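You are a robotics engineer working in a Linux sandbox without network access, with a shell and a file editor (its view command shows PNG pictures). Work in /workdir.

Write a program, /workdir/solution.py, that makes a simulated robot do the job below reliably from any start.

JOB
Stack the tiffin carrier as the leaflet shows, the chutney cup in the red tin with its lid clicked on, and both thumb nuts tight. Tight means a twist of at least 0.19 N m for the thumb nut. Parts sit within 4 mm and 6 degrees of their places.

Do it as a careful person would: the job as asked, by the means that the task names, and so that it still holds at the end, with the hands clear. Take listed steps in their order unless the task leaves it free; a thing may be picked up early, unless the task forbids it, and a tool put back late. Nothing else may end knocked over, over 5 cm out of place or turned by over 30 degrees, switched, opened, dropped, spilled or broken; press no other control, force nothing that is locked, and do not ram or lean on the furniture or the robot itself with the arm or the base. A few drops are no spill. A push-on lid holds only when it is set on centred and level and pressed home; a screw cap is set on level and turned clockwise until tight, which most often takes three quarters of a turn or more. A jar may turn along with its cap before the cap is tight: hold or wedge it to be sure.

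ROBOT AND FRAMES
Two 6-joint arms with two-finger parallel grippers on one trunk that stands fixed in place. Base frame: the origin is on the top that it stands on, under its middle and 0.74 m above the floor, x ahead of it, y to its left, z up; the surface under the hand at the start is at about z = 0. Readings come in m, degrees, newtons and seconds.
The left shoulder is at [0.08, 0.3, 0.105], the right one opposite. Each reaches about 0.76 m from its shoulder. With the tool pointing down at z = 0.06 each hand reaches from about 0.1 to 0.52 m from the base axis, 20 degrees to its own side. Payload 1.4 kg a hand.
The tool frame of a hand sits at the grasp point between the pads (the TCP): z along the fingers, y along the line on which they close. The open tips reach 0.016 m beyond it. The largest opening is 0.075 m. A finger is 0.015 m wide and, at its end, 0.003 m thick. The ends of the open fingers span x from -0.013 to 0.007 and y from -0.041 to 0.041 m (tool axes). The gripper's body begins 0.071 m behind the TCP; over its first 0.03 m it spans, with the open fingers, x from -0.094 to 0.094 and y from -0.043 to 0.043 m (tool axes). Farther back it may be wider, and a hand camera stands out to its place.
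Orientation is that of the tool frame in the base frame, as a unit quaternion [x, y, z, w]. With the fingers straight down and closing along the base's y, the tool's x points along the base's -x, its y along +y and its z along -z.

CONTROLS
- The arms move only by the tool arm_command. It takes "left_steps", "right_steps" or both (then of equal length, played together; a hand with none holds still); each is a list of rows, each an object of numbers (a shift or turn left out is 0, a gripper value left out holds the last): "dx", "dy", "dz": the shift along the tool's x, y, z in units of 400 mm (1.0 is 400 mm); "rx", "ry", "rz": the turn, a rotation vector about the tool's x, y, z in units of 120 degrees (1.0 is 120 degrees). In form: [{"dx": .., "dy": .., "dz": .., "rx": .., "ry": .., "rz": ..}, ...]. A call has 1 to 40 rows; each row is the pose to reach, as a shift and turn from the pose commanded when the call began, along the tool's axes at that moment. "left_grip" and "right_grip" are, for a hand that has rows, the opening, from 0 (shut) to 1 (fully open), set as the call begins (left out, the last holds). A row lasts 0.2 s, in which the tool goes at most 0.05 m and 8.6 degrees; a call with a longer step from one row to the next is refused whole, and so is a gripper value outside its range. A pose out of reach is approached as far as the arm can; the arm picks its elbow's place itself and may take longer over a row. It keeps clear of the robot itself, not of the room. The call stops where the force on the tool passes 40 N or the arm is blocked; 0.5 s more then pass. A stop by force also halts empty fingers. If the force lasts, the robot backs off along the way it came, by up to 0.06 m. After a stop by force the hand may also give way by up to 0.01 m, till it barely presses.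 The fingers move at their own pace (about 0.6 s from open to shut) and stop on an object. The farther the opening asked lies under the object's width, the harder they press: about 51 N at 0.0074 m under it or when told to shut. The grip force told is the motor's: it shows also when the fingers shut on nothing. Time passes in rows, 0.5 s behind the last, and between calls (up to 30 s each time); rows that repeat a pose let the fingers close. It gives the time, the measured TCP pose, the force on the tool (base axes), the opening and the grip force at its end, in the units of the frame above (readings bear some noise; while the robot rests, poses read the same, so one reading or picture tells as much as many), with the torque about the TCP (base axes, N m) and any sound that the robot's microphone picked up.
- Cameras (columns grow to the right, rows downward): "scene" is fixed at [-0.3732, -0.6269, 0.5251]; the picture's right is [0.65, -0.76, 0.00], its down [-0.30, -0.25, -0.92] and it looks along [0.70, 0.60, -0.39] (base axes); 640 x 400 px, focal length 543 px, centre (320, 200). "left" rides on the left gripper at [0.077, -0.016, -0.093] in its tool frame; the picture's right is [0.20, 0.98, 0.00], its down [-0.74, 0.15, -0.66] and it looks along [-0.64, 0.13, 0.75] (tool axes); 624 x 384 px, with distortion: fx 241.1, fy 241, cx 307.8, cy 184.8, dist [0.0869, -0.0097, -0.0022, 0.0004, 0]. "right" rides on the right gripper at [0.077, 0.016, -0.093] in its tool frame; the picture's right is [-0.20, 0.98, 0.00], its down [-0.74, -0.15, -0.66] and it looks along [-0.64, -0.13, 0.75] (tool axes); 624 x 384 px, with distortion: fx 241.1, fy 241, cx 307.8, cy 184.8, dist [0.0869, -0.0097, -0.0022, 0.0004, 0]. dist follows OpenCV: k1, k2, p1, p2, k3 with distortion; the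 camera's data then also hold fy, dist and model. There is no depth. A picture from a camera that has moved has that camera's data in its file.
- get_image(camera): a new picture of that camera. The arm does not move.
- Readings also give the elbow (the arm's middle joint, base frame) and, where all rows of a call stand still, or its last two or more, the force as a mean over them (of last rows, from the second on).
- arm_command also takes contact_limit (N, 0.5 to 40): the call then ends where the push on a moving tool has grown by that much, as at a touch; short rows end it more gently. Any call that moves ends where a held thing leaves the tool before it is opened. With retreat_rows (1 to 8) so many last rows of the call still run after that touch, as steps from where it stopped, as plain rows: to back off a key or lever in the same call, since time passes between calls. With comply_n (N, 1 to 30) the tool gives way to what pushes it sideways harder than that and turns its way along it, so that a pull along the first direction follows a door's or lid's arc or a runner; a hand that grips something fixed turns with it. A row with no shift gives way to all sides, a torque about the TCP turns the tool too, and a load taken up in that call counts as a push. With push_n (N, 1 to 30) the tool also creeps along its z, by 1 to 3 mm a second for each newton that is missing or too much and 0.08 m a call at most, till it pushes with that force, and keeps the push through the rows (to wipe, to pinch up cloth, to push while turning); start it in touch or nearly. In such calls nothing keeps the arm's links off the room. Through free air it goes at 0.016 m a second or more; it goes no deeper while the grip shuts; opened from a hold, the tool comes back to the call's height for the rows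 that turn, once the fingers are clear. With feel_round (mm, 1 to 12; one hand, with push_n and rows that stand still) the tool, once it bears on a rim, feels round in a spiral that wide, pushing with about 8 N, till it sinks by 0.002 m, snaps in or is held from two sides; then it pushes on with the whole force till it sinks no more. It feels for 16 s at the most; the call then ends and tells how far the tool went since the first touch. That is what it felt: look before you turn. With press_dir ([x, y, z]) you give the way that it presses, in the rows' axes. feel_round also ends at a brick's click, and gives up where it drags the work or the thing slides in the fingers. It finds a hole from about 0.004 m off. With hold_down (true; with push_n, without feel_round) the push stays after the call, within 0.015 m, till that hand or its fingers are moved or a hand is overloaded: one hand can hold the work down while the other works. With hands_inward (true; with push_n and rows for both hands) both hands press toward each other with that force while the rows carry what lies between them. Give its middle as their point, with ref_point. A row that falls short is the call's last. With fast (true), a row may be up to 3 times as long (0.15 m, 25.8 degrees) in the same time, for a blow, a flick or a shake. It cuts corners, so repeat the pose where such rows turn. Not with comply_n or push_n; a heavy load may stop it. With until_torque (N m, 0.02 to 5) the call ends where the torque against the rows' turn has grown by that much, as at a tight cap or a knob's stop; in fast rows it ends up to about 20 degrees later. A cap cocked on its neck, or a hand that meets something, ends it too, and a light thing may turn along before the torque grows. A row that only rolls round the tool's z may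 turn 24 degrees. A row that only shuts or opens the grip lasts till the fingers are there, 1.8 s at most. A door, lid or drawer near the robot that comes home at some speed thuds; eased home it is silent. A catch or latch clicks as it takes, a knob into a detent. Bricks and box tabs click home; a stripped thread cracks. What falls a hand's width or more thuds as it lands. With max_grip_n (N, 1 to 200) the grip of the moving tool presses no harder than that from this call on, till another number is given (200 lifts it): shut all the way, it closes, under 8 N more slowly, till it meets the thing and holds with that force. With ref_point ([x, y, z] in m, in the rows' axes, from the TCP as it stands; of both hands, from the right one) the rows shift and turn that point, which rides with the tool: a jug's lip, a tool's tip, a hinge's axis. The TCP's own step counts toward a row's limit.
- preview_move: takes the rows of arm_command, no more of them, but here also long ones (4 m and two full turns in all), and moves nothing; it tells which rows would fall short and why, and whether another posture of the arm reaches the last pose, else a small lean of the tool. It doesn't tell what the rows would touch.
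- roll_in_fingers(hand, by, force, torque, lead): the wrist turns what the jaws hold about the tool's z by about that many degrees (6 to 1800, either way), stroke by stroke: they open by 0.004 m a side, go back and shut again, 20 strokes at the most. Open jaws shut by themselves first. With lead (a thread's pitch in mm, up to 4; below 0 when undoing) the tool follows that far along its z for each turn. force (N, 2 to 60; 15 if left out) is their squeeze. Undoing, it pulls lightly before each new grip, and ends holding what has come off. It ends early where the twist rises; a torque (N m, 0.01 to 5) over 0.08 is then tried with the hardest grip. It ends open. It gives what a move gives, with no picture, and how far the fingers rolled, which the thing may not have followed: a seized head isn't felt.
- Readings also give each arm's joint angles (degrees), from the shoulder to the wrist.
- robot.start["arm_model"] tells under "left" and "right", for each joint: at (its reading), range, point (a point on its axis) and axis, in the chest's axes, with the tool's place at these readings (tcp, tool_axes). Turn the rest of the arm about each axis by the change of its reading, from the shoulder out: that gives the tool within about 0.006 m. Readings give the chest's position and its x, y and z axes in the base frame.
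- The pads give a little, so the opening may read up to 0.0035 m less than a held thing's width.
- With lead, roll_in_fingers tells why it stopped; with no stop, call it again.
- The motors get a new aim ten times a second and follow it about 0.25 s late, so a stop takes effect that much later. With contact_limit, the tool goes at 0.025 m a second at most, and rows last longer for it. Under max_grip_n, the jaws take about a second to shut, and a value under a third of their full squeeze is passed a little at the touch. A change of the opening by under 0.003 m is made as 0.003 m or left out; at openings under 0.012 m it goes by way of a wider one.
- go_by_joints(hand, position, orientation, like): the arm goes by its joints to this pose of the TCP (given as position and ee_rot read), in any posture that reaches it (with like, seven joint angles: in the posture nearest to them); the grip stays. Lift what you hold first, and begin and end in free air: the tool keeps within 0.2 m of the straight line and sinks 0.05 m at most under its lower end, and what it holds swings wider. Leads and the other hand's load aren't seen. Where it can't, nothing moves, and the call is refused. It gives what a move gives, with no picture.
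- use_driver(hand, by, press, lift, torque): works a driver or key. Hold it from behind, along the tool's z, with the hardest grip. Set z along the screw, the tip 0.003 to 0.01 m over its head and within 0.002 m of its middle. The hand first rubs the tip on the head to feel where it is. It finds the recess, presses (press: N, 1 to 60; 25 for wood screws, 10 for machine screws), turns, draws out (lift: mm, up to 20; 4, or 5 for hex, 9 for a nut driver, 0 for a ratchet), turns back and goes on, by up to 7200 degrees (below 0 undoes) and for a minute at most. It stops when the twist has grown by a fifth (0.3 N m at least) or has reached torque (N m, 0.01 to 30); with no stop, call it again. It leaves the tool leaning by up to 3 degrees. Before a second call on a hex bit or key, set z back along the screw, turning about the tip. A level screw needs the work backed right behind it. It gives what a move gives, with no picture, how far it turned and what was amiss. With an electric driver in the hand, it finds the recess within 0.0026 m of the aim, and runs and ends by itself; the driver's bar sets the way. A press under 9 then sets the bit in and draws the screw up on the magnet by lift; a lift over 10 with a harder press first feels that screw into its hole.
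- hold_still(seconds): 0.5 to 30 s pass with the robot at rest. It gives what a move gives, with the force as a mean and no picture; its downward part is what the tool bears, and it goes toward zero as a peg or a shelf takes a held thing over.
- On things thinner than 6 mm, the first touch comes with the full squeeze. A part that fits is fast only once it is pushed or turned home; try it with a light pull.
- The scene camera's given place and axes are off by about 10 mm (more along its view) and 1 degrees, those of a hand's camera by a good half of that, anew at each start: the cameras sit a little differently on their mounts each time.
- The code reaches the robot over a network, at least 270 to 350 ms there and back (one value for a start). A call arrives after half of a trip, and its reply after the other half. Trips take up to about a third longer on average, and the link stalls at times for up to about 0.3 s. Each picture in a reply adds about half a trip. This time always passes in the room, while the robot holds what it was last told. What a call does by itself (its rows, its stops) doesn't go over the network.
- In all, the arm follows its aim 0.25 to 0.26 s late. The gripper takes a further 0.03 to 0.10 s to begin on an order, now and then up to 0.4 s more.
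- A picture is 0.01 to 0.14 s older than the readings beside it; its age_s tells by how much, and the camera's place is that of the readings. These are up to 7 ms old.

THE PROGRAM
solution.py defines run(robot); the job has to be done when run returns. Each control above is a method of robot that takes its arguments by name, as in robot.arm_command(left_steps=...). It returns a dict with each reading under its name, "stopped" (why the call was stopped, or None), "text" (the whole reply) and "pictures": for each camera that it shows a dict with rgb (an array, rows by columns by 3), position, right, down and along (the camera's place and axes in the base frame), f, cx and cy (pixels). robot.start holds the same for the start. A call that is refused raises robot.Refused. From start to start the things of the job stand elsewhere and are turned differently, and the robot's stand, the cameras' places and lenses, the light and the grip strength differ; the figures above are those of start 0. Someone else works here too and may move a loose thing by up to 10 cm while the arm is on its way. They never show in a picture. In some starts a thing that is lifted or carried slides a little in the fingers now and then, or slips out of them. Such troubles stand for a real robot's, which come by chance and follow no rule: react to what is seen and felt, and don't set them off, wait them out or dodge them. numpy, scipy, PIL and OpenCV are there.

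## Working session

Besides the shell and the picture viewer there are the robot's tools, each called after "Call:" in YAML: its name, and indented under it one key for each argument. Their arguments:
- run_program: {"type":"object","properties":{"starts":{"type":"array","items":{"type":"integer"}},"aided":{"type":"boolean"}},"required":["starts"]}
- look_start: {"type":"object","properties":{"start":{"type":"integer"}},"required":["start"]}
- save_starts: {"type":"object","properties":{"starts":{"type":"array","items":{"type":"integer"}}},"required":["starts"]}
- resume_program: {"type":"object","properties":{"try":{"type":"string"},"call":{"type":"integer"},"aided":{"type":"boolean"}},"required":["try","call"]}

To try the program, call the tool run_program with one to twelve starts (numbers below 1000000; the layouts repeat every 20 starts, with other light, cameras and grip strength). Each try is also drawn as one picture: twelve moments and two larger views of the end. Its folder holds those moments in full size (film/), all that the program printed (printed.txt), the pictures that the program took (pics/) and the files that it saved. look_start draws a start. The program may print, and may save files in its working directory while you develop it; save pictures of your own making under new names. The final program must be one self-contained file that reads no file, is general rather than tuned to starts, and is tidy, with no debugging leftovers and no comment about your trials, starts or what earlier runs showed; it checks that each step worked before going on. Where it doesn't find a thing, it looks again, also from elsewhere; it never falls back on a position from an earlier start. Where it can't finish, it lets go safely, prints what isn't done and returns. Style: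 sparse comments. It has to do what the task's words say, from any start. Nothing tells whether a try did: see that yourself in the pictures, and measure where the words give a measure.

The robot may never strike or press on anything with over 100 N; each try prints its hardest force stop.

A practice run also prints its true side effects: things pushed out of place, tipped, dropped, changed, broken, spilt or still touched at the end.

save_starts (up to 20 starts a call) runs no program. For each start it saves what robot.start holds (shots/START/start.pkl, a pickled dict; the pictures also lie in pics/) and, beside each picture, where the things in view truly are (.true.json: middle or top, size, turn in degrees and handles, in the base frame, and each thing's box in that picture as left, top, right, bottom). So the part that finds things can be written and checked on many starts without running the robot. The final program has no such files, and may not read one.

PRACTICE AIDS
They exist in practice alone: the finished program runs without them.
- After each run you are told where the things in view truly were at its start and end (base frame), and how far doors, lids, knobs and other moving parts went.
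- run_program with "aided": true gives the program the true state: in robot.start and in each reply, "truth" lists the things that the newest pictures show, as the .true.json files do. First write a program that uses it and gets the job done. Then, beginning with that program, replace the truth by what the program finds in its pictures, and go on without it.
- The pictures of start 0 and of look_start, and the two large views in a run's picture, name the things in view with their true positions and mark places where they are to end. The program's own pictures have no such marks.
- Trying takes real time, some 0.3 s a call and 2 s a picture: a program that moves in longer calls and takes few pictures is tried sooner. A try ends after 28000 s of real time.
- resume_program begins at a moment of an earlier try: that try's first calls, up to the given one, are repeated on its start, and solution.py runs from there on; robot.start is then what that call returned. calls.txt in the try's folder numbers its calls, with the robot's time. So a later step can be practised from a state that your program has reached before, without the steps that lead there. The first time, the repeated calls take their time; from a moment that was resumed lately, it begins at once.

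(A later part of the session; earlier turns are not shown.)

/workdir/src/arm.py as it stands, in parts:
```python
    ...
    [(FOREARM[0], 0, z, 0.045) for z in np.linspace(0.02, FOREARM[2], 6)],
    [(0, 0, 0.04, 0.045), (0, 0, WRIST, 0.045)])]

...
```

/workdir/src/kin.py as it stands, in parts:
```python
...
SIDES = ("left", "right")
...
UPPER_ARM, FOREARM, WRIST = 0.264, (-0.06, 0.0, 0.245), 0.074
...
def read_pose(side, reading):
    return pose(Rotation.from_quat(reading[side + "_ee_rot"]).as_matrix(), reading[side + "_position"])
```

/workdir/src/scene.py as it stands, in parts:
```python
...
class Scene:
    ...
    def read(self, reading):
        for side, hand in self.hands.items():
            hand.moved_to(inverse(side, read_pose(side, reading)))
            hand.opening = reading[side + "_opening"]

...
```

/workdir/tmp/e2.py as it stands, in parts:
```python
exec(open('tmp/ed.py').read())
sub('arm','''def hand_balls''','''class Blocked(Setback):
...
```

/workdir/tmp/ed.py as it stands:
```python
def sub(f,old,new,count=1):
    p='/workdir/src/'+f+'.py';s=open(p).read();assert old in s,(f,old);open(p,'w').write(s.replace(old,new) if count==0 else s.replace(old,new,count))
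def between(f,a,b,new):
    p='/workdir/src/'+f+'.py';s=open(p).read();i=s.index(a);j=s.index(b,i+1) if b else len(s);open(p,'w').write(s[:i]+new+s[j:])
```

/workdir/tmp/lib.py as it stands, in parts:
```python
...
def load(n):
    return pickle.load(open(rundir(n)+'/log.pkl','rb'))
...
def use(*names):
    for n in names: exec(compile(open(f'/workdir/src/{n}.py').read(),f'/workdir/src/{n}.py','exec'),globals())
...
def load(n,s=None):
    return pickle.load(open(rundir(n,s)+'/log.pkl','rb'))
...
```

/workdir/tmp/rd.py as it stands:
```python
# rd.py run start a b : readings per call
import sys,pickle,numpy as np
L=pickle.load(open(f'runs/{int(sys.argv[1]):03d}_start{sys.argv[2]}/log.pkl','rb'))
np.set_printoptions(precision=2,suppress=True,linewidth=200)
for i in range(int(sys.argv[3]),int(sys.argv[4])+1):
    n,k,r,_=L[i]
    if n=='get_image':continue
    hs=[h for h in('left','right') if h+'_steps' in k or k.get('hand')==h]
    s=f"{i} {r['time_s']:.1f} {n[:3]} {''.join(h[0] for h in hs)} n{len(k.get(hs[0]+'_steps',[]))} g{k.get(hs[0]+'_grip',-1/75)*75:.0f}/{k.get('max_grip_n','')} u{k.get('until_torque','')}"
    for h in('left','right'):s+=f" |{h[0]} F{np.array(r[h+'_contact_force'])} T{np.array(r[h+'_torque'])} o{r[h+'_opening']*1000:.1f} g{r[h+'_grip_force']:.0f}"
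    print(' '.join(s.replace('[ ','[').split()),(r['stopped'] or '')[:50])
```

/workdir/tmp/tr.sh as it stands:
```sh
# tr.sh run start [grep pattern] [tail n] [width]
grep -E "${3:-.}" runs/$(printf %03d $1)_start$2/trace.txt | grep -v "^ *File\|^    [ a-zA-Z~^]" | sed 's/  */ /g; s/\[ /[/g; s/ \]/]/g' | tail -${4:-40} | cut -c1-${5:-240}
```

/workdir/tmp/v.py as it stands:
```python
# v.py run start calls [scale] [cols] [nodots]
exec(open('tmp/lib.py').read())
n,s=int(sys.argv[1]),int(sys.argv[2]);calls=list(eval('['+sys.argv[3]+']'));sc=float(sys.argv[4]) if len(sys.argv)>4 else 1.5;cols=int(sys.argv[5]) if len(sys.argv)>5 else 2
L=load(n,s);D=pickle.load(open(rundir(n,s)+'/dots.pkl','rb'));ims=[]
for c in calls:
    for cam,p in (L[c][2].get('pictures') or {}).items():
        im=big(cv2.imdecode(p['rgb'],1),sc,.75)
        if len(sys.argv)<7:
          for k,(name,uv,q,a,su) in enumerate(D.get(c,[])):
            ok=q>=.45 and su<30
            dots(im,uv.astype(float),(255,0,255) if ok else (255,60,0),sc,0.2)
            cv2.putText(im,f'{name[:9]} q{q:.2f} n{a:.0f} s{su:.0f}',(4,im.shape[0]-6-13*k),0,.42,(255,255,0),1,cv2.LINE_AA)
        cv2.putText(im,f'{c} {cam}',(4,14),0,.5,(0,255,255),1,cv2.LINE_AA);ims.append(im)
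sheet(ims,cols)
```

```bash
cd /workdir && python tmp/rd.py 19 3 580 680 | cut -c1-210
```

```text
580 1419.6 arm lr n26 g24/200 u |l F[-7.6 0.7 0.2] T[0.04 -0.03 0.06] o25.2 g13 |r F[0.2 -5.2 -0.2] T[0.07 -0.04 0.09] o25.2 g12 
581 1424.5 arm lr n20 g38/200 u |l F[-0.9 4.8 -3.4] T[-0.05 0. -0.05] o38.4 g0 |r F[-4. 0.9 -2.8] T[-0.07 -0.04 -0.07] o38.4 g0 
583 1431.1 arm lr n25 g24/200 u |l F[-6.9 0.9 0.6] T[0.09 -0.06 0.11] o25.2 g14 |r F[-0.4 -3.9 0.6] T[0.06 0. 0.08] o25.2 g15 
584 1436.0 arm lr n20 g38/200 u |l F[-0.1 4.7 -3.7] T[-0.05 0.03 -0.04] o38.4 g0 |r F[-4.7 1.2 -2.8] T[-0.07 -0.02 -0.07] o38.4 g0 
586 1442.8 arm lr n26 g24/200 u |l F[-7.6 1. 0.7] T[0.12 -0.01 0.07] o25.2 g14 |r F[-0.5 -4. -0.8] T[0.07 0.02 0.11] o25.2 g14 
587 1447.7 arm lr n20 g38/200 u |l F[-0.8 5.5 -3.6] T[-0.05 -0.02 -0.05] o38.4 g0 |r F[-3.5 1.3 -4. ] T[-0.12 -0.01 -0.07] o38.2 g0 
589 1454.3 arm lr n25 g24/200 u |l F[-5.6 0. -0.3] T[0.11 0.04 0.07] o25.2 g13 |r F[-0.8 -5.5 -0.6] T[0.11 0.05 0.11] o25.2 g14 
590 1459.0 arm lr n19 g38/200 u |l F[-0.2 4.6 -3.3] T[-0.07 0.02 -0.06] o38.2 g0 |r F[-4.2 1. -3.7] T[-0.08 -0.02 -0.07] o38.2 g0 
592 1465.9 arm lr n26 g24/200 u |l F[-6.3 2.4 -0.1] T[0.15 0.01 0.06] o25.4 g14 |r F[0.1 -4. -3.7] T[0.05 0.01 0.11] o25.2 g14 
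593 1470.3 arm l n19 g38/200 u |l F[0.1 2.8 -3.6] T[-0.09 0.02 -0.11] o38.6 g0 |r F[1.3 -2.5 -3. ] T[-0.03 0.04 0.08] o25.2 g14 
594 1471.4 go_ l n0 g-1/ u |l F[-0.4 -1.2 -1.2] T[0.1 -0.02 0.04] o38.4 g0 |r F[-0.5 -2.7 -1.6] T[0.02 0.04 0.1 ] o25.2 g14 
596 1473.8 arm l n24 g24/200 u |l F[-0.2 1.2 -0.4] T[-0.14 0. 0.01] o25.7 g15 |r F[0. -2.6 -2.8] T[0. 0.05 0.1 ] o25.2 g14 
597 1474.8 go_ l n0 g-1/ u |l F[0.6 0.3 -0.7] T[0. 0.01 0.03] o25.7 g15 |r F[-0.2 -1.5 -2.8] T[0.03 0.03 0.08] o25.2 g14 
598 1476.1 arm l n1 g38/200 u |l F[0.1 -1.1 -0.1] T[0. -0.02 -0.02] o37.7 g0 |r F[0.2 -2.9 -2.2] T[0.04 -0.03 0.06] o25.2 g14 
599 1477.4 arm l n5 g-1/ u |l F[-0.9 3.7 -3.4] T[-0.13 -0.03 -0.01] o37.7 g0 |r F[0.2 -2.8 -2.3] T[0.13 -0.03 0.05] o25.2 g14 
600 1478.5 go_ l n0 g-1/ u |l F[-1.4 1.3 -1.8] T[-0.02 -0.03 0.03] o37.7 g0 |r F[0.6 -2.1 -2.7] T[0.09 -0.03 0.11] o25.2 g14 
601 1479.7 arm r n1 g37/200 u |l F[-0.4 1.1 -0.9] T[-0.01 0.01 -0.01] o37.7 g0 |r F[-0.1 -2.3 -1.1] T[-0.01 -0.03 0.06] o37.2 g0 
602 1481.5 arm r n5 g-1/ u |l F[0.8 0.2 -0.9] T[-0.01 -0.02 0.04] o37.7 g0 |r F[-0.9 -3.2 -3.4] T[0.04 -0.01 0.07] o37.2 g0 
604 1488.5 arm r n25 g-1/ u |l F[-0.3 0.9 -0.5] T[-0.01 -0.03 0.01] o37.7 g0 |r F[-2.6 1.4 -4.7] T[-0.1 0.01 -0.01] o37.2 g0 
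606 1495.4 arm r n25 g-1/ u |l F[-0.1 1.6 0.1] T[-0.01 -0.01 0.02] o37.7 g0 |r F[0. -0.6 2.5] T[0.04 0.1 0.01] o37.2 g0 
609 1502.8 arm l n16 g38/200 u |l F[-3.7 2.6 -2.9] T[0.07 0.07 0.07] o37.7 g0 |r F[0.7 -1.3 2. ] T[0.03 0.08 0.01] o37.2 g0 
610 1508.2 arm r n22 g38/200 u |l F[-3.4 2. -3.8] T[0.04 0.05 0.06] o37.7 g0 |r F[-3.3 -0.4 -4.3] T[0.03 -0.08 -0.08] o37.2 g0 
613 1512.0 arm lr n7 g38/200 u |l F[-0.2 0.9 1.4] T[0.06 0.05 -0.04] o37.7 g0 |r F[-0.1 -0.4 2.4] T[0.01 0.06 0.06] o37.2 g0 
616 1515.9 arm lr n7 g38/200 u |l F[0.6 0. 2.2] T[0.04 0.05 -0.03] o37.7 g0 |r F[-0.1 -0.9 1.5] T[-0.03 0.06 0.11] o37.2 g0 
617 1517.0 arm l n1 g38/200 u |l F[0.4 0.4 2.5] T[0.06 0.02 -0.02] o37.7 g0 |r F[0.2 -0.6 2.4] T[-0.02 0.06 0.08] o37.2 g0 
618 1520.0 arm l n11 g-1/ u |l F[-1.7 4.8 -4.5] T[-0.09 0.01 -0.01] o37.7 g0 |r F[0.2 -1. 1.9] T[-0.02 0.1 0.09] o37.2 g0 
620 1522.2 arm l n3 g-1/ u |l F[-2. 6. -4.2] T[-0.08 0.01 -0.05] o37.7 g0 |r F[-0.6 -1.2 0.6] T[-0.04 0.08 0.07] o37.2 g0 
621 1523.9 arm l n1 g0/30 u |l F[-1.6 6.2 -0.1] T[-0.12 -0.01 -0.03] o25.4 g28 |r F[0.1 -1.4 1.3] T[-0.01 0.07 0.05] o37.2 g0 
622 1535.8 arm l n37 g-1/ u0.12 |l F[-6.8 3.4 0.3] T[-0.09 -0.19 0.09] o25.2 g26 |r F[0.3 -0.6 1.1] T[0.01 0.02 0.06] o37.2 g0 
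623 1537.1 arm l n1 g38/200 u |l F[-4.9 3. -3.1] T[0.03 -0.05 0.05] o38.2 g0 |r F[-0.5 -1. 0.9] T[0. 0.02 0.04] o37.2 g0 
624 1541.5 arm l n18 g-1/ u |l F[-0.8 5.2 -3.7] T[-0.04 0. 0. ] o38.2 g0 |r F[-0.6 -0.7 1.4] T[0.02 0.07 0.04] o37.2 g0 
626 1544.0 arm l n1 g0/30 u |l F[-0.3 3.3 0.3] T[0.03 0.03 -0.01] o25.9 g27 |r F[0.9 -0.5 1.1] T[-0.01 0.04 0.05] o37.2 g0 
627 1553.1 arm l n37 g-1/ u0.12 |l F[-6.1 3.7 0.4] T[0.01 -0.13 0.07] o25.9 g27 |r F[-1. -0.9 -0.2] T[-0.01 0.05 0.1 ] o37.2 g0 
628 1554.4 arm l n1 g38/200 u |l F[-6.6 2.1 -4.4] T[0. -0.07 0.08] o37.9 g0 |r F[-1.1 -0.6 0.8] T[-0.01 0.05 0.05] o37.2 g0 
629 1558.9 arm l n18 g-1/ u |l F[-1.4 4.9 -3.3] T[-0.1 0.02 -0.06] o37.9 g0 |r F[-0.1 -1. 0.8] T[0.04 0.05 0.03] o37.2 g0 
631 1561.3 arm l n3 g-1/ u |l F[1.4 -2.4 1.4] T[-0.04 -0.07 -0.03] o37.9 g0 |r F[-0.9 -0.1 0.6] T[-0.02 0.1 0.09] o37.2 g0 
632 1562.8 arm l n3 g-1/ u |l F[0.4 0.1 1.2] T[-0.07 -0.01 -0.04] o37.9 g0 |r F[-0.7 -1.2 -0.6] T[0. 0.07 0.1 ] o37.2 g0 
633 1564.6 arm l n1 g0/30 u |l F[0.2 0.2 0.9] T[-0.09 0.05 -0.02] o25.7 g26 |r F[-0.1 -0.6 0.2] T[0.01 0.1 0.09] o37.2 g0 
634 1573.1 arm l n36 g-1/ u0.12 |l F[-4.7 1.6 -3.7] T[0.11 -0.05 0.13] o25.0 g28 |r F[0. -0.5 0.2] T[-0.03 0.06 0.04] o37.2 g0 
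635 1574.6 arm l n1 g38/200 u |l F[-5.4 2.5 -4.4] T[0.05 -0.06 0.06] o37.9 g0 |r F[0.1 0.1 -0.2] T[-0.01 0.05 0.07] o37.2 g0 
636 1579.2 arm l n18 g-1/ u |l F[-1.7 4.3 -4.6] T[0. 0. -0.05] o37.9 g0 |r F[0.3 -0.8 0.3] T[-0.02 0.01 0.06] o37.2 g0 
638 1581.4 arm l n3 g-1/ u |l F[2.4 -5.1 3.8] T[0.04 0.11 -0.01] o37.9 g0 |r F[0.1 -0.2 -0.3] T[-0.02 0.05 0.02] o37.2 g0 
639 1583.1 arm l n1 g0/30 u |l F[2.6 -4.8 2.9] T[0.01 0.1 0.02] o25.9 g27 |r F[0.4 -0.8 0.1] T[0. 0.05 0.08] o37.2 g0 
640 1592.4 arm l n36 g-1/ u0.12 |l F[-5. 2.3 -0.4] T[0.14 0.17 0.25] o25.0 g27 |r F[-1.1 -1.2 -0.5] T[0.03 0.09 0.04] o37.2 g0 
641 1593.7 arm l n1 g38/200 u |l F[-5.9 3.4 -4.7] T[0.02 -0.06 0.11] o37.9 g0 |r F[1.1 -1.5 0.5] T[-0.04 0.06 0.07] o37.2 g0 
642 1598.2 arm l n18 g-1/ u |l F[-1.2 5.3 -3.7] T[-0.05 0.02 -0.06] o37.9 g0 |r F[-0.2 -0.9 -0.2] T[-0.02 0.06 0.07] o37.2 g0 
644 1600.5 arm l n3 g-1/ u |l F[-2.1 5.8 -3.5] T[-0.03 -0.02 -0.06] o37.9 g0 |r F[-0.2 -1. -0.2] T[-0.03 0.05 0.02] o37.2 g0 
645 1602.0 arm l n3 g-1/ u |l F[-1.8 5.2 -3.5] T[-0.03 -0.03 0.01] o37.9 g0 |r F[-0.9 -0.2 0.5] T[-0.04 0.08 0.05] o37.2 g0 
646 1603.6 arm l n1 g0/30 u |l F[-1. 4.7 0.4] T[-0.18 -0.06 -0.03] o25.9 g26 |r F[-0.2 -0.1 -0.4] T[-0.02 0.07 0.06] o37.2 g0 
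647 1612.4 arm l n36 g-1/ u0.12 |l F[0.2 0.5 0.8] T[-0.01 -0.01 0. ] o0.0 g43 |r F[0.7 -0.7 0.8] T[0. -0.01 0. ] o37.2 g0 stopped in row 32 (left hand): the held thing left
648 1613.5 go_ l n0 g-1/ u |l F[-0.5 -0.5 0.5] T[-0.03 -0.01 -0.05] o0.0 g43 |r F[0.7 -0.6 0.5] T[-0.02 -0.02 -0.01] o37.2 g0 
649 1615.4 arm l n5 g-1/ u |l F[-5. 2.9 -5.5] T[-0.04 -0.07 -0.03] o0.0 g43 |r F[-0.8 0.2 -0.4] T[-0.01 0.03 0.05] o37.2 g0 
650 1617.2 arm r n5 g-1/ u |l F[-4.5 3.2 -4. ] T[-0.02 -0.11 0.01] o0.0 g43 |r F[-3. -1.4 -3.5] T[0. -0.07 -0.07] o37.2 g0 
652 1626.2 arm r n33 g-1/ u |l F[-3.9 2.7 -3.9] T[-0.04 -0.08 0.01] o0.0 g43 |r F[0.1 2.5 2. ] T[-0.06 0.01 -0.03] o37.2 g0 
654 1632.3 arm r n21 g-1/ u |l F[-5.1 2.7 -3.5] T[-0.05 -0.04 0.01] o0.0 g43 |r F[-1.1 2.7 -2.3] T[0.03 0.01 -0.08] o37.2 g0 
656 1641.2 arm l n35 g-1/ u |l F[1.2 -3.8 2.1] T[0.1 0.1 -0.1] o0.0 g44 |r F[0.4 1.7 -0.7] T[0. -0.01 -0.05] o37.2 g0 
658 1648.1 arm l n25 g-1/ u |l F[-4.4 2.5 -4.8] T[0.1 -0.03 -0.01] o0.0 g43 |r F[-0.5 2.2 -0.9] T[0.01 0. -0.05] o37.2 g0 
660 1654.9 arm l n24 g41/200 u |l F[-4.6 5. -5.9] T[-0.05 0.01 -0.01] o41.0 g0 |r F[-0.1 1. -1.3] T[0. -0.02 -0.01] o37.2 g0 
661 1656.6 arm l n4 g41/200 u |l F[-4.8 4.1 -4.4] T[-0.06 -0.01 0.01] o41.0 g0 |r F[-0.2 1.3 -1.5] T[0.04 0.02 -0.06] o37.2 g0 
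663 1661.5 arm l n15 g-1/ u |l F[4.2 -3.7 4.4] T[0.03 0.11 -0.01] o41.0 g0 |r F[0.2 1.2 -0.9] T[0.03 -0.03 -0.04] o37.2 g0 
665 1666.5 arm l n16 g-1/ u |l F[4.8 -4. 5.7] T[0.03 0.09 0.03] o41.0 g0 |r F[0.4 1.2 -0.5] T[0.05 -0.01 -0.06] o37.2 g0 
667 1671.5 arm l n15 g-1/ u |l F[4.9 -5.7 5.3] T[0.03 0.09 -0.01] o41.0 g0 |r F[-0.7 0.3 -0.8] T[0. -0.01 -0.06] o37.2 g0 
669 1674.8 arm l n7 g-1/ u |l F[4.1 -5.1 4.8] T[0.09 0.04 0.06] o41.0 g0 |r F[0.6 1.6 -0.8] T[0. -0.02 -0.05] o37.2 g0 
670 1676.3 arm l n3 g-1/ u |l F[-2.8 1.2 -1.7] T[-0.01 0.02 -0.01] o41.0 g0 |r F[-0.1 1.1 -0.9] T[0.01 0. -0.08] o37.2 g0 
671 1678.1 arm l n1 g0/30 u |l F[-4.3 3.1 -0.2] T[-0.06 0.03 -0.03] o25.4 g26 |r F[0.1 1.1 -1.5] T[0.01 0. -0.07] o37.2 g0 
672 1680.0 arm l n5 g-1/ u |l F[-5.6 4.2 -14.6] T[0.01 -0.15 -0.06] o25.2 g26 |r F[0.3 0.9 -0.4] T[0.02 -0.03 -0.09] o37.2 g0 
674 1685.2 arm l n16 g-1/ u |l F[0.8 2.5 7.3] T[0.28 -0.05 -0.13] o25.0 g28 |r F[0.1 1. -1.3] T[0.02 0.01 -0.08] o37.2 g0 
675 1687.0 arm r n4 g-1/ u |l F[1.1 2. 6.4] T[0.32 -0.04 -0.12] o25.0 g27 |r F[0. 0.6 -1.4] T[0.05 -0.08 -0.04] o37.2 g0 
678 1696.3 arm r n27 g-1/ u |l F[0. 2.8 7.5] T[0.3 -0.08 -0.13] o25.0 g28 |r F[-2.7 1.2 -3.4] T[-0.06 -0.11 -0.02] o37.2 g0 
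679 1703.4 arm r n31 g-1/ u |l F[0.2 4.9 4.3] T[0.3 -0.09 -0.16] o25.0 g27 |r F[-5.3 -1.9 -2.9] T[0.05 0.05 0.04] o37.2 g0 
```

```bash
cd /workdir && sh tmp/tr.sh 19 0 'wound|twisted|sweeps|setback|SNAP tight' 200 250 | tail -42 | cut -c1-235; sed -n 1,30p runs/019_start3/printed.txt | cut -c1-300
```

```text
 781 1825.6 wound l h 203.1 [304, 35, 203, 218, 172, 0] F[-2.2 -1.2 -0.5] Tz 0.09 o 26.4 g 14 r h 203.7 [412, -41, 204, 219, 150, 0] F[3.6 2.4 2.7] Tz 0.10 o 25.6 g 6 | frame [360.9 -4.1 0.4 -35.4 0.2] [358, -3, 0, 213, 145, 0]
 784 1833.4 wound l h 203.1 [303, 34, 203, 217, 120, 0] F[-2.7 -1.2 -1.1] Tz 0.09 o 25.6 g 7 r h 203.7 [411, -42, 204, 219, 95, 0] F[3.7 0.9 3.1] Tz 0.10 o 26.4 g 15 | frame [359.1 -3. 0.4 -35.6 0.2] [357, -4, 0, 213, 145, 0]
 787 1841.4 wound l h 202.5 [303, 35, 203, 217, 120, 0] F[-2.4 -1.3 -0.7] Tz 0.07 o 25.6 g 7 r h 203.4 [410, -42, 204, 218, 41, 0] F[3.8 0.9 2.6] Tz 0.07 o 25.6 g 6 | frame [358.5 -3.3 0.4 -35.5 0.2] [356, -4, 0, 213, 144, 0]
 790 1849.4 wound l h 202.2 [303, 35, 203, 217, 120, 0] F[-1.2 -2.1 -0.2] Tz 0.05 o 25.6 g 6 r h 203.3 [409, -43, 204, 218, -12, 0] F[3.9 0.4 1.3] Tz 0.11 o 26.0 g 14 | frame [358. -4.1 0.4 -36.1 0.1] [356, -4, 0, 213, 144, 0]
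 793 1857.2 wound l h 201.9 [302, 35, 203, 217, 119, 0] F[-2.2 -2.5 -0.5] Tz 0.02 o 25.6 g 7 r h 203.0 [408, -44, 204, 218, -67, 0] F[4.3 1.8 2.4] Tz 0.09 o 25.4 g 7 | frame [357.4 -4. 0.4 -36.9 0.2] [355, -5, 0, 213, 143, 0]
 800 1873.5 note twisted l 0.12 54.2 h 202.0 [302, 35, 203, 217, 65, 0] F[-2.9 1.1 -0.3] Tz 0.13 o 26.0 g 30 frame [355, -4, 0, 213, 143, 0]
 807 1884.5 note twisted l 0.12 57.3 stopped in row 4 (left hand): the torque h 202.2 [302, 36, 203, 217, 63, 0] F[0.5 2.3 0.6] Tz -0.11 o 24.8 g 31 frame [355, -4, 0, 213, 143, 0]
 814 1899.8 note twisted r 0.12 53.4 h 202.7 [407, -44, 203, 218, -120, 0] F[2.7 2. 2.6] Tz 0.11 o 26.0 g 27 frame [354, -4, 0, 213, 142, 0]
 821 1916.6 note twisted r 0.12 107.5 h 202.5 [407, -44, 203, 218, -174, 0] F[3.6 1.4 2.7] Tz 0.12 o 24.8 g 30 frame [355, -4, 0, 213, 142, 0]
 828 1935.5 note twisted r 0.12 161.9 h 202.4 [406, -45, 203, 218, 133, 0] F[2.6 0.5 2.9] Tz 0.09 o 26.0 g 28 frame [354, -5, 0, 213, 142, 0]
 835 1950.1 note twisted r 0.12 215.3 h 202.2 [406, -45, 203, 217, 79, 0] F[3.4 3. 2.5] Tz 0.07 o 24.8 g 30 frame [354, -5, 0, 213, 142, 0]
 842 1965.6 note twisted r 0.12 269.1 h 202.1 [406, -46, 203, 217, 27, 0] F[3.7 1.4 3.1] Tz 0.12 o 26.0 g 27 frame [354, -5, 0, 213, 142, 0]
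 848 1979.8 note twisted r 0.12 322.8 h 202.0 [406, -46, 203, 217, -29, 0] F[3.1 2.3 2.6] Tz 0.10 o 24.8 g 30 frame [354, -5, 0, 213, 142, 0]
 855 1994.8 note twisted r 0.12 376.2 h 201.8 [406, -46, 203, 217, -82, 0] F[3.2 2.3 3.] Tz 0.12 o 26.0 g 27 frame [354, -5, 0, 213, 142, 0]
 862 2010.9 note twisted r 0.12 430.1 h 201.6 [406, -46, 202, 217, -138, 0] F[3.2 0. 2.5] Tz 0.07 o 24.8 g 30 frame [354, -5, 0, 213, 142, 0]
 869 2025.8 note twisted r 0.12 483.8 h 201.5 [406, -46, 202, 217, 170, 0] F[4. 3. 2.3] Tz 0.10 o 26.0 g 28 frame [354, -5, 0, 213, 142, 0]
 876 2041.9 note twisted r 0.12 537.5 h 201.2 [406, -46, 202, 217, 114, 0] F[2.6 2.3 2.3] Tz 0.18 o 24.8 g 29 frame [354, -5, 0, 213, 142, 0]
 883 2059.7 note twisted r 0.12 590.8 h 201.0 [406, -46, 202, 216, 77, 0] F[4.2 0.7 3.4] Tz 0.15 o 24.8 g 29 frame [354, -5, 0, 213, 142, 0]
 890 2075.2 note twisted r 0.12 643.9 h 200.8 [407, -46, 202, 216, 45, 0] F[2.4 1.2 3.1] Tz 0.32 o 24.8 g 30 frame [354, -5, 0, 213, 142, 0]
 897 2090.1 note twisted r 0.12 697.2 h 200.8 [406, -46, 202, 216, 21, 0] F[3.2 -0.1 3.9] Tz 0.30 o 25.6 g 30 frame [354, -6, 0, 213, 142, 0]
 903 2103.2 note twisted r 0.12 726.0 stopped in row 14 (right hand): the torq h 200.7 [414, -36, 202, 216, 20, 0] F[-3.4 -0.4 -2.8] Tz -0.07 o 13.6 g 0 frame [358, -1, 0, 213, 148, 0]
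 911 2120.0 note twisted l 0.25 38.5 h 202.4 [303, 36, 203, 217, 23, 0] F[-3.1 0.1 0.2] Tz 0.06 o 25.2 g 26 frame [358, 0, 0, 213, 147, 0]
 918 2137.3 note twisted l 0.25 76.2 h 202.4 [302, 36, 203, 217, -15, 0] F[-1.6 0.4 -0.3] Tz 0.14 o 24.8 g 29 frame [358, 0, 0, 213, 147, 0]
 925 2154.3 note twisted l 0.25 113.9 h 202.4 [302, 37, 202, 217, -52, 0] F[-1.4 -0.5 -2.7] Tz 0.14 o 24.8 g 30 frame [358, 0, 0, 213, 147, 0]
 932 2171.9 note twisted l 0.25 151.9 h 202.4 [303, 37, 202, 217, -88, 0] F[-2.4 0.9 0.1] Tz 0.13 o 24.8 g 30 frame [357, 1, 0, 213, 146, 0]
 939 2189.2 note twisted l 0.25 190.1 h 202.4 [303, 37, 202, 217, -124, 0] F[-2.4 0. -4.9] Tz 0.15 o 24.8 g 30 frame [357, 1, 0, 213, 146, 0]
 946 2206.3 note twisted l 0.25 227.7 h 202.4 [303, 38, 202, 217, -160, 0] F[-1.8 -0.6 -2.2] Tz 0.17 o 24.8 g 30 frame [357, 1, 0, 213, 146, 0]
 953 2228.8 note twisted l 0.25 265.4 h 202.4 [303, 39, 202, 217, 166, 0] F[-3.9 1.9 -0.1] Tz 0.18 o 24.8 g 30 frame [357, 1, 0, 213, 145, 0]
 960 2246.1 note twisted l 0.25 301.0 h 202.3 [305, 42, 202, 217, 133, 0] F[-3.3 1.8 -0.8] Tz 0.41 o 25.0 g 30 frame [358, 3, 0, 213, 143, 0]
 967 2263.4 note twisted l 0.25 337.4 h 202.2 [312, 50, 202, 217, 127, 0] F[-1.8 2.9 -2.8] Tz 0.11 o 25.2 g 27 frame [361, 7, 0, 213, 139, 0]
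 974 2279.5 note twisted l 0.25 368.2 stopped in row 30 (left hand): the held h 202.2 [317, 45, 202, 217, 128, 0] F[-0.3 1.4 0.7] Tz -0.02 o 0.6 g 1 frame [367, 3, 0, 213, 140, 0]
 974 2279.5 setback the first thumb nut doesn't get tight
 978 2282.9 note sweeps [(-0.066, np.float64(-15.0), np.float64(-110.0), 50), (0.066, np.float64(-260.0), np.float64(-355.0), 45)]
 994 2310.6 note twisted l 0.12 1.5 stopped in row 4 (left hand): the torque h 202.0 [317, 46, 202, 217, 128, 0] F[0.3 1.3 -0.6] Tz -0.07 o 24.8 g 29 frame [367, 3, 0, 213, 139, 0]
1000 2320.2 setback the fingers didn't get the second thumb nut
1068 2537.2 note sweeps [(-0.066, np.float64(-10.0), np.float64(-105.0), 55), (0.066, np.float64(-260.0), np.float64(-355.0), 45)]
1084 2581.1 note twisted l 0.12 95.2 h 201.6 [319, 43, 202, 217, 42, 0] F[-4.8 -2.9 0.2] Tz 0.31 o 25.2 g 26 frame [280, -10, 0, 213, 53, 0]
1092 2597.6 note twisted l 0.12 138.9 stopped in row 17 (left hand): the held h 201.6 [331, 33, 202, 217, 38, 0] F[-0.4 -1.1 0.2] Tz 0.03 o 0.0 g 26 frame [286, -15, 0, 213, 47, 0]
1092 2597.6 setback the first thumb nut doesn't get tight
1104 2630.7 setback the first thumb nut isn't in its place
1118 2671.6 setback the fingers didn't get the first thumb nut
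1153 2749.4 setback it slipped out of the fingers
Stopped, since the first thumb nut can't be found. Not done: tightening the nuts.
```

```bash
cd /workdir && cat > tmp/tq.py <<'E'
exec(open('tmp/lib.py').read());use('kin')
np.set_printoptions(precision=2,suppress=True,linewidth=220)
for run,s,a,b in((19,3,540,648),(19,0,600,975),(19,1,0,0),(19,12,0,0)):
    L=load(run,s);print(run,s,'full grip',np.percentile([max(r.get('left_grip_force',0),r.get('right_grip_force',0)) for n,k,r,_ in L],99))
    for h in SIDES:
        rows={}
        for i in range(a,b):
            n,k,r,_=L[i]
            if n=='arm_command' and len(k.get(h+'_steps',[]))>8 and not r['stopped'] and r[h+'_position'][2]>.2 and r[h+'_position'][2]<.23:
                T=read_pose(h,r);lev=-T[:3,:3]@(.001,0,.0135);F=np.array(r[h+'_contact_force']);t=r[h+'_torque'][2]
                kind='back' if r[h+'_opening']>.03 else 'pinch' if 'until_torque' not in k else 'firm'
                rows.setdefault(kind,[]).append((t,t+np.cross(lev,F)[2]))
        for kind,v in rows.items():
            v=np.array(v);print(' ',h,kind,len(v),'tcp %.3f %.3f  axis %.3f %.3f'%(v[:,0].mean(),v[:,0].std(),v[:,1].mean(),v[:,1].std()), v.T if kind=='firm' else '')
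E
export OMP_NUM_THREADS=1; python tmp/tq.py; python - <<'E'
import pickle,glob,numpy as np
for d in sorted(glob.glob('/workdir/runs/0*_start*')):
    try:L=pickle.load(open(d+'/log.pkl','rb'))
    except Exception: continue
    g=[(r.get('left_grip_force',0),r.get('right_grip_force',0)) for n,k,r,_ in L]
    g=np.array(g)
    if g.max()>20:print(d[-12:],np.round([np.median(x[x>0.9*x.max()]) for x in g.T]),end='; ')
E
```

```text
19 3 full grip 56.3
  left back 22 tcp -0.051 0.023  axis -0.099 0.023 
  left pinch 18 tcp 0.076 0.021  axis 0.140 0.037 
  left firm 4 tcp 0.135 0.070  axis 0.188 0.065 [[0.09 0.07 0.13 0.25]
 [0.15 0.13 0.17 0.3 ]]
  right back 17 tcp -0.061 0.021  axis -0.097 0.020 
  right pinch 1 tcp 0.110 0.000  axis 0.161 0.000 
19 0 full grip 51.3
  left back 2 tcp -0.085 0.005  axis -0.123 0.009 
  right pinch 1 tcp 0.040 0.000  axis 0.058 0.000 
  right back 13 tcp -0.076 0.025  axis -0.130 0.024 
19 1 full grip 50.5
19 12 full grip 57.6
s/004_start2 [46.  0.]; s/005_start0 [39. 32.]; s/005_start1 [33. 39.]; /005_start12 [40. 41.]; /005_start15 [40. 41.]; /005_start16 [35. 39.]; /005_start17 [34. 36.]; /005_start19 [39. 38.]; s/005_start3 [43. 37.]; s/005_start4 [37. 43.]; s/005_start5 [36. 36.]; s/005_start7 [43. 46.]; s/005_start9 [42. 40.]; s/008_start2 [ 0. 46.]; s/011_start3 [43. 56.]; s/011_start5 [36. 52.]; s/012_start3 [43. 56.]; s/012_start5 [52. 52.]; s/013_start0 [39. 37.]; s/013_start3 [43. 56.]; s/013_start5 [52. 52.]; s/013_start7 [46. 60.]; s/014_start1 [50. 50.]; s/014_start3 [56. 56.]; s/014_start5 [52. 52.]; s/014_start7 [60. 60.]; s/015_start5 [40.  0.]; s/016_start5 [40.  0.]; s/017_start5 [40.  0.]; s/018_start5 [52. 20.]; s/019_start0 [51. 51.]; s/019_start1 [50. 50.]; /019_start12 [57. 57.]; s/019_start3 [56. 56.]; 
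```

```bash
cd /workdir && sed -i "s/r\[h+'_position'\]\[2\]>.2 and r\[h+'_position'\]\[2\]<.23/r[h+'_position'][2]>.185 and r[h+'_position'][2]<.245/; s/,(19,1,0,0),(19,12,0,0)//" tmp/tq.py && export OMP_NUM_THREADS=1 && python tmp/tq.py; python tmp/rd.py 19 0 884 904 | cut -c1-200; sh tmp/tr.sh 19 0 'wound|sweeps' 200 250 | head -24 | awk '{print $1,$6,$7,$8,$10,$11,"|",$0}' | sed 's/|.*| frame/| frame/' | cut -c1-150
```

```text
19 3 full grip 56.3
  left back 23 tcp -0.052 0.023  axis -0.100 0.023 
  left pinch 18 tcp 0.076 0.021  axis 0.140 0.037 
  left firm 4 tcp 0.135 0.070  axis 0.188 0.065 [[0.09 0.07 0.13 0.25]
 [0.15 0.13 0.17 0.3 ]]
  right back 18 tcp -0.057 0.026  axis -0.090 0.033 
  right pinch 17 tcp 0.106 0.016  axis 0.144 0.015 
19 0 full grip 51.3
  left pinch 36 tcp 0.093 0.030  axis 0.117 0.031 
  left back 43 tcp -0.073 0.021  axis -0.111 0.022 
  left firm 10 tcp 0.162 0.088  axis 0.177 0.089 [[0.13 0.06 0.14 0.14 0.13 0.15 0.17 0.18 0.41 0.11]
 [0.15 0.09 0.15 0.15 0.14 0.17 0.19 0.2  0.42 0.1 ]]
  right pinch 3 tcp 0.037 0.053  axis 0.054 0.052 
  right back 49 tcp -0.074 0.021  axis -0.130 0.023 
  right firm 13 tcp 0.142 0.077  axis 0.152 0.079 [[0.11 0.12 0.09 0.07 0.12 0.1  0.12 0.07 0.1  0.18 0.15 0.32 0.3 ]
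 [0.11 0.13 0.1  0.07 0.13 0.1  0.12 0.09 0.1  0.18 0.17 0.33 0.32]]
884 2060.9 arm r n1 g38/200 u |l F[0.2 0.2 -0.3] T[-0.05 -0.02 0.01] o24.8 g31 |r F[3.2 0.7 1.9] T[-0.05 0.02 0.1 ] o37.8 g0 
885 2064.2 arm r n12 g-1/ u |l F[-0.2 -0.3 0.1] T[-0.08 -0.04 0.01] o24.8 g30 |r F[-5.7 -1. -3.8] T[-0.03 -0.02 -0.06] o37.8 g0 
887 2066.3 arm r n3 g-1/ u |l F[-0.3 0.2 -0.2] T[-0.06 0.02 0.01] o24.8 g30 |r F[-3.8 -1. -2.5] T[-0.06 -0.02 -0.03] o37.8 g0 
888 2067.7 arm r n3 g-1/ u |l F[-0.4 0.7 -1. ] T[-0.06 0.01 0.01] o24.8 g30 |r F[-1.6 -0.9 -1.1] T[-0.03 0.01 -0.01] o37.8 g0 
889 2069.3 arm r n1 g0/30 u |l F[0.6 -0.3 0. ] T[0.08 0.04 -0.02] o24.8 g30 |r F[-2.6 -2.1 0. ] T[-0.04 -0.02 0.11] o26.0 g30 
890 2075.2 arm r n23 g-1/ u0.12 |l F[0.1 -0.3 0. ] T[-0.08 0.05 -0.04] o24.6 g30 |r F[2.4 1.2 3.1] T[-0.14 -0.09 0.32] o24.8 g30 
891 2076.4 arm r n1 g38/200 u |l F[0.8 1.5 0.8] T[-0.09 0.02 -0.04] o24.6 g30 |r F[2.5 1.4 3.2] T[-0.05 0.06 0.07] o37.8 g0 
892 2079.6 arm r n12 g-1/ u |l F[0. 0.9 -0.3] T[-0.04 0. 0.02] o24.6 g30 |r F[-6.2 -0.3 -2.8] T[-0.05 -0.03 -0.07] o37.8 g0 
894 2081.8 arm r n3 g-1/ u |l F[-0.3 -0.3 1.2] T[-0.05 0.03 -0.02] o24.6 g31 |r F[-5.5 -1.3 -4.2] T[-0.02 -0.02 -0.04] o37.8 g0 
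895 2083.2 arm r n3 g-1/ u |l F[0.4 -0.2 -0.2] T[-0.07 0.01 -0.01] o24.6 g31 |r F[-5.7 -0.9 -3.7] T[0.01 0.01 -0.04] o37.8 g0 
896 2084.6 arm r n1 g0/30 u |l F[0.4 0.2 -0.2] T[-0.06 0.01 0.06] o24.6 g30 |r F[-3.7 0. 0.6] T[-0.01 -0.13 -0.01] o26.0 g28 
897 2090.1 arm r n23 g-1/ u0.12 |l F[0.3 0.2 -0.3] T[-0.06 0.02 -0.02] o24.6 g31 |r F[3.2 -0.1 3.9] T[0. 0.12 0.3 ] o25.6 g30 
898 2091.3 arm r n1 g38/200 u |l F[0.1 -0.6 0.3] T[-0.05 0. 0. ] o24.6 g30 |r F[3.4 -0.7 2.3] T[-0.06 0.07 0.09] o37.6 g0 
899 2094.5 arm r n12 g-1/ u |l F[-0.2 -0.4 -0.6] T[-0.05 0.03 0.02] o24.6 g30 |r F[-5.2 -1.1 -4.2] T[-0.02 -0.04 -0.1 ] o37.6 g0 
901 2096.7 arm r n1 g0/30 u |l F[0.7 0.5 -0.2] T[-0.09 0.01 -0.02] o24.6 g30 |r F[-6.7 0. -0.3] T[-0.04 -0.17 -0.12] o24.8 g30 
902 2102.1 arm r n23 g-1/ u0.12 |l F[-0.6 0. -0.3] T[-0.06 0.02 -0.01] o24.6 g30 |r F[-3.4 -0.4 -2.8] T[-0.01 -0.07 -0.07] o13.6 g0 stopped in row 14 (right hand): the torque grew by
903 2103.2 go_ r n0 g-1/ u |l F[0.2 -0.8 0. ] T[0.04 0.05 -0.01] o24.6 g30 |r F[0.8 -0.3 0.9] T[-0.04 0.03 0.03] o0.0 g17 
904 2104.4 arm l n1 g38/200 u |l F[0.6 -0.1 -0.6] T[0.01 -0.01 0.01] o37.6 g0 |r F[0.6 0.1 0.6] T[-0.04 0.02 0.03] o0.0 g17 
676 np.float64(-5.0), np.float64(-60.0), 50), np.float64(-265.0), np.float64(-320.0), |  676 1541.5 note sweeps [(-0.066, np.float64(-5.0), np.float64
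688 207.7 [312, 20, 222, 50, | frame [381.7 20.8 0.2 -0.4 0.2] [378, 20, 0, 213, 180, 0]
691 207.4 [315, 22, 222, -5, | frame [381.8 19.3 0.2 -1.6 0.2] [380, 16, 0, 213, 175, 0]
694 207.3 [313, 21, 222, -60, | frame [382.1 17.3 0.3 -4.5 0.2] [379, 13, 0, 213, 173, 0]
697 206.9 [318, 26, 222, -114, | frame [381.9 13.8 0.2 -7.8 0.2] [381, 8, 0, 213, 164, 0]
700 206.8 [314, 20, 222, -168, | frame [380.9 10.4 0.3 -7.3 0.2] [379, 6, 0, 213, 168, 0]
703 206.8 [319, 22, 221, 138, | frame [381.8 6. 0.2 -12. 0.2] [381, -1, 0, 213, 160, 0]
706 206.6 [318, 19, 221, 84, | frame [383.1 6.2 0.2 -14.3 0.2] [381, -2, 0, 213, 161, 0]
709 206.4 [318, 23, 221, 28, | frame [381.5 4. 0.2 -15.6 0.2] [380, -1, 0, 213, 159, 0]
712 206.2 [318, 23, 221, -25, | frame [381.5 3.9 0.2 -17.1 0.2] [379, -1, 0, 213, 159, 0]
715 206.2 [317, 23, 221, -77, | frame [381.2 1.8 0.2 -19. 0.3] [379, -1, 0, 213, 159, 0]
718 206.2 [318, 25, 221, -132, | frame [380.3 -0.1 0.2 -21.5 0.2] [378, -2, 0, 213, 156, 0]
721 206.1 [317, 23, 221, 174, | frame [381. -2.2 0.3 -23.1 0.3] [378, -3, 0, 213, 157, 0]
724 206.0 [316, 24, 220, 120, | frame [379.6 -2.6 0.3 -23.8 0.2] [377, -3, 0, 213, 156, 0]
727 205.9 [316, 25, 220, 65, | frame [379.4 -3.5 0.3 -24.1 0.2] [376, -2, 0, 213, 155, 0]
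730 205.8 [316, 27, 220, 12, | frame [377.6 -2.3 0.3 -25.7 0.2] [375, -2, 0, 213, 154, 0]
733 205.6 [315, 27, 220, -43, | frame [377.8 -3. 0.3 -26.2 0.2] [374, -2, 0, 213, 154, 0]
736 205.5 [314, 26, 220, -96, | frame [375.9 -2.2 0.4 -27.1 0.2] [373, -3, 0, 213, 154, 0]
739 205.3 [313, 27, 220, -155, | frame [375.8 -2.9 0.4 -27.2 0.2] [372, -3, 0, 213, 153, 0]
742 205.3 [311, 27, 220, 156, | frame [373.9 -2.6 0.4 -28.1 0.2] [370, -3, 0, 213, 153, 0]
745 205.1 [310, 27, 219, 100, | frame [373. -3.6 0.4 -28. 0.2] [369, -3, 0, 213, 153, 0]
748 205.0 [310, 28, 219, 48, | frame [371.3 -3.2 0.4 -28.6 0.2] [368, -3, 0, 213, 152, 0]
751 204.7 [310, 29, 219, -7, | frame [370.7 -3. 0.4 -28.8 0.2] [368, -3, 0, 213, 151, 0]
754 204.5 [309, 29, 219, -60, | frame [370.5 -3.1 0.4 -30. 0.2] [367, -3, 0, 213, 151, 0]
```

```bash
cd /workdir && export OMP_NUM_THREADS=1 && cp -r src tmp/src_019 && python - <<'E'
exec(open('tmp/ed.py').read())
sub('arm',"    [(0, 0, 0.04, 0.045), (0, 0, WRIST, 0.045)])]","    [(0, 0, 0.04, 0.045), (0, 0, WRIST, 0.045), (-0.045, 0, 0.04, 0.03), (-0.06, 0, WRIST, 0.036)])]")
E
python tmp/body2.py | cut -c1-200 | head -40
```

```text
008_start2 37 body 31 [ 80. -16. -98.  28.] 0 wrist [ 109. -481.  249.] tcp [ 118. -522.    9.] cam [ 107. -413.   73.   28.]
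012_start3 74 arms 17 [ -4. -13. -57.  11.] link15 | cam-cam 122 cam-any 35 122
015_start5 89 arms 7 link15 [-75.  26. -83.  23.] | cam-cam 181 cam-any 109 78
019_start12 430 body 14 [-13. -26. -83.  23.] 0 wrist [ 115. -405.  317.] tcp [ 148. -359.   82.] cam [ 158. -285.  185.   28.]
019_start12 433 body 14 [-13. -26. -83.  23.] 0 wrist [ 115. -405.  317.] tcp [ 149. -359.   81.] cam [ 158. -285.  185.   28.]
019_start12 444 body 12 [-13. -26. -83.  23.] 0 wrist [ 127. -408.  310.] tcp [ 152. -350.   76.] cam [ 163. -281.  182.   28.]
019_start12 457 body 13 [-13. -26. -83.  23.] 0 wrist [ 126. -408.  309.] tcp [ 154. -353.   75.] cam [ 164. -283.  181.   28.]
019_start12 468 body 12 [-13. -26. -83.  23.] 0 wrist [ 126. -408.  309.] tcp [ 154. -353.   75.] cam [ 164. -283.  181.   28.]
019_start12 480 body 12 [-13. -26. -83.  23.] 0 wrist [ 126. -408.  309.] tcp [ 154. -352.   75.] cam [ 164. -282.  181.   28.]
019_start3 593 arms 8 link15 link15 | cam-cam 39 cam-any 39 39
6 [ 80. -16. -98.  28.] link15 [ -29.   26.   44.   58.   31. -110.] [43.  7. 66. 75. -2. -3.]
7 link15 link15 [-61.   5.  91.  39. -38. -34.] [40. -9. 97. 60. 37. 46.]
7 link15 [-75.  26. -83.  23.] [-69.  31.  52.  88. -31. -55.] [ 20.   3.  84.  66. -69. -96.]
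8 link15 link15 [-61.   5.  89.  41. -38. -34.] [40. -9. 97. 60. 37. 46.]
10 link15 [-75.  26. -83.  23.] [-69.  30.  53.  88. -32. -55.] [ 20.   3.  84.  66. -69. -96.]
15 link15 link15 [-61.   5.  89.  41. -38. -34.] [40. -7. 88. 67. 37. 46.]
16 [-4. -2. 11.  3.] [ 80. -16. -98.  28.] [-45. -14. 105.  34.  12.  10.] [43. 11. 81. 31.  2.  1.]
17 [ -4. -13. -57.  11.] link15 [ -0. -16.  85.  82.  -1.   0.] [71. 42. 49. 53. 11. 10.]
19 link15 link9 [-57.  12. 129. -27.  31. -93.] [ 47.  42.  63.  18. -10. 111.]
21 link15 [-75.  26. -83.  23.] [-70.  27.  59.  86. -29. -53.] [ 20.   3.  84.  66. -69. -96.]
21 link15 link9 [-57.  12. 129. -27.  31. -93.] [ 47.  42.  63.  18. -10. 111.]
22 [ 80. -16. -98.  28.] link15 [ -29.   26.   45.   57.   31. -110.] [43.  2. 81. 65. -3. -6.]
23 [-4. -2. 11.  3.] [ 80. -16. -98.  28.] [-45. -14. 105.  34.  11.  11.] [42. 11. 81. 32.  2.  1.]
24 [ 80. -16. -98.  28.] link15 [ -29.   26.   45.   57.   31. -110.] [43.  1. 82. 65. -3. -4.]
25 link15 [-75.  26. -83.  23.] [-70.  25.  60.  84. -30. -52.] [ 20.   3.  84.  66. -69. -96.]
high elbows
[[-78, 6, 132, 0, -42, 96], [-72, 0, 132, -12, 0, -12], [-60, -78, 150, 18, 0, -18], [-60, -18, 132, 60, -24, 72], [-60, -6, 132, 54, -36, -90], [-60, -6, 132, 54, -30, -90], [-60, -6, 132, 60, -36, -
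```

```bash
cd /workdir && export OMP_NUM_THREADS=1 && python tmp/v.py 19 0 687,690,693,696,699,702 1.3 2; python tmp/rd.py 19 0 686 700 | cut -c1-170
```

```text
686 1569.3 arm lr n8 g38/200 u |l F[0.2 4.3 -4.3] T[-0.04 0.02 -0.04] o38.2 g0 |r F[-5.4 -1.3 -3. ] T[-0.04 -0.02 -0.1 ] o38.2 g0 
688 1573.8 arm lr n15 g24/200 u |l F[-3. 0.9 -1.2] T[-0.07 -0.02 0.11] o25.6 g8 |r F[4.1 2.3 2.3] T[-0.06 0.06 0.11] o26.2 g14 
689 1577.2 arm lr n13 g38/200 u |l F[0.5 4.2 -3.6] T[-0.02 0.06 -0.11] o37.6 g0 |r F[-5.6 -1.8 -4.7] T[0.02 -0.04 -0.09] o38.2 g0 
691 1581.8 arm lr n15 g24/200 u |l F[-2.4 0.7 0.6] T[-0.07 -0.08 0.12] o26.4 g14 |r F[4.6 1.8 0.7] T[0.03 0.01 0.1 ] o25.6 g7 
692 1585.2 arm lr n13 g38/200 u |l F[-0.4 4.6 -3.9] T[-0.03 0.01 -0.05] o38.2 g0 |r F[-6.3 -0.9 -4.7] T[-0.03 -0.04 -0.1 ] o37.6 g0 
694 1590.1 arm lr n16 g24/200 u |l F[-3.4 -0.2 0.2] T[-0.06 -0.11 0.1 ] o25.2 g11 |r F[5.1 2.2 1.7] T[-0.04 0.02 0.1 ] o25.2 g9 
695 1593.5 arm lr n13 g38/200 u |l F[-0.1 4.7 -3.3] T[-0.07 0.06 -0.09] o38.2 g0 |r F[-6.1 -1.5 -4.9] T[-0.03 -0.03 -0.08] o38.2 g0 
697 1598.3 arm lr n16 g24/200 u |l F[-2. 1.6 -0.7] T[-0.11 0.02 0.1 ] o26.4 g15 |r F[6.5 2.3 2.4] T[0.06 0.06 0.08] o26.2 g15 
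698 1601.8 arm lr n13 g38/200 u |l F[-0.1 4.3 -3.7] T[-0.11 0.06 -0.04] o38.2 g0 |r F[-5.2 -0.4 -3.8] T[-0.09 -0.04 -0.04] o38.2 g0 
700 1606.5 arm lr n16 g24/200 u |l F[-3.4 2.6 0.5] T[-0.06 -0.06 0.13] o25.2 g10 |r F[4.5 2.6 2.9] T[-0.04 0.01 0.08] o24.4 g0 
```

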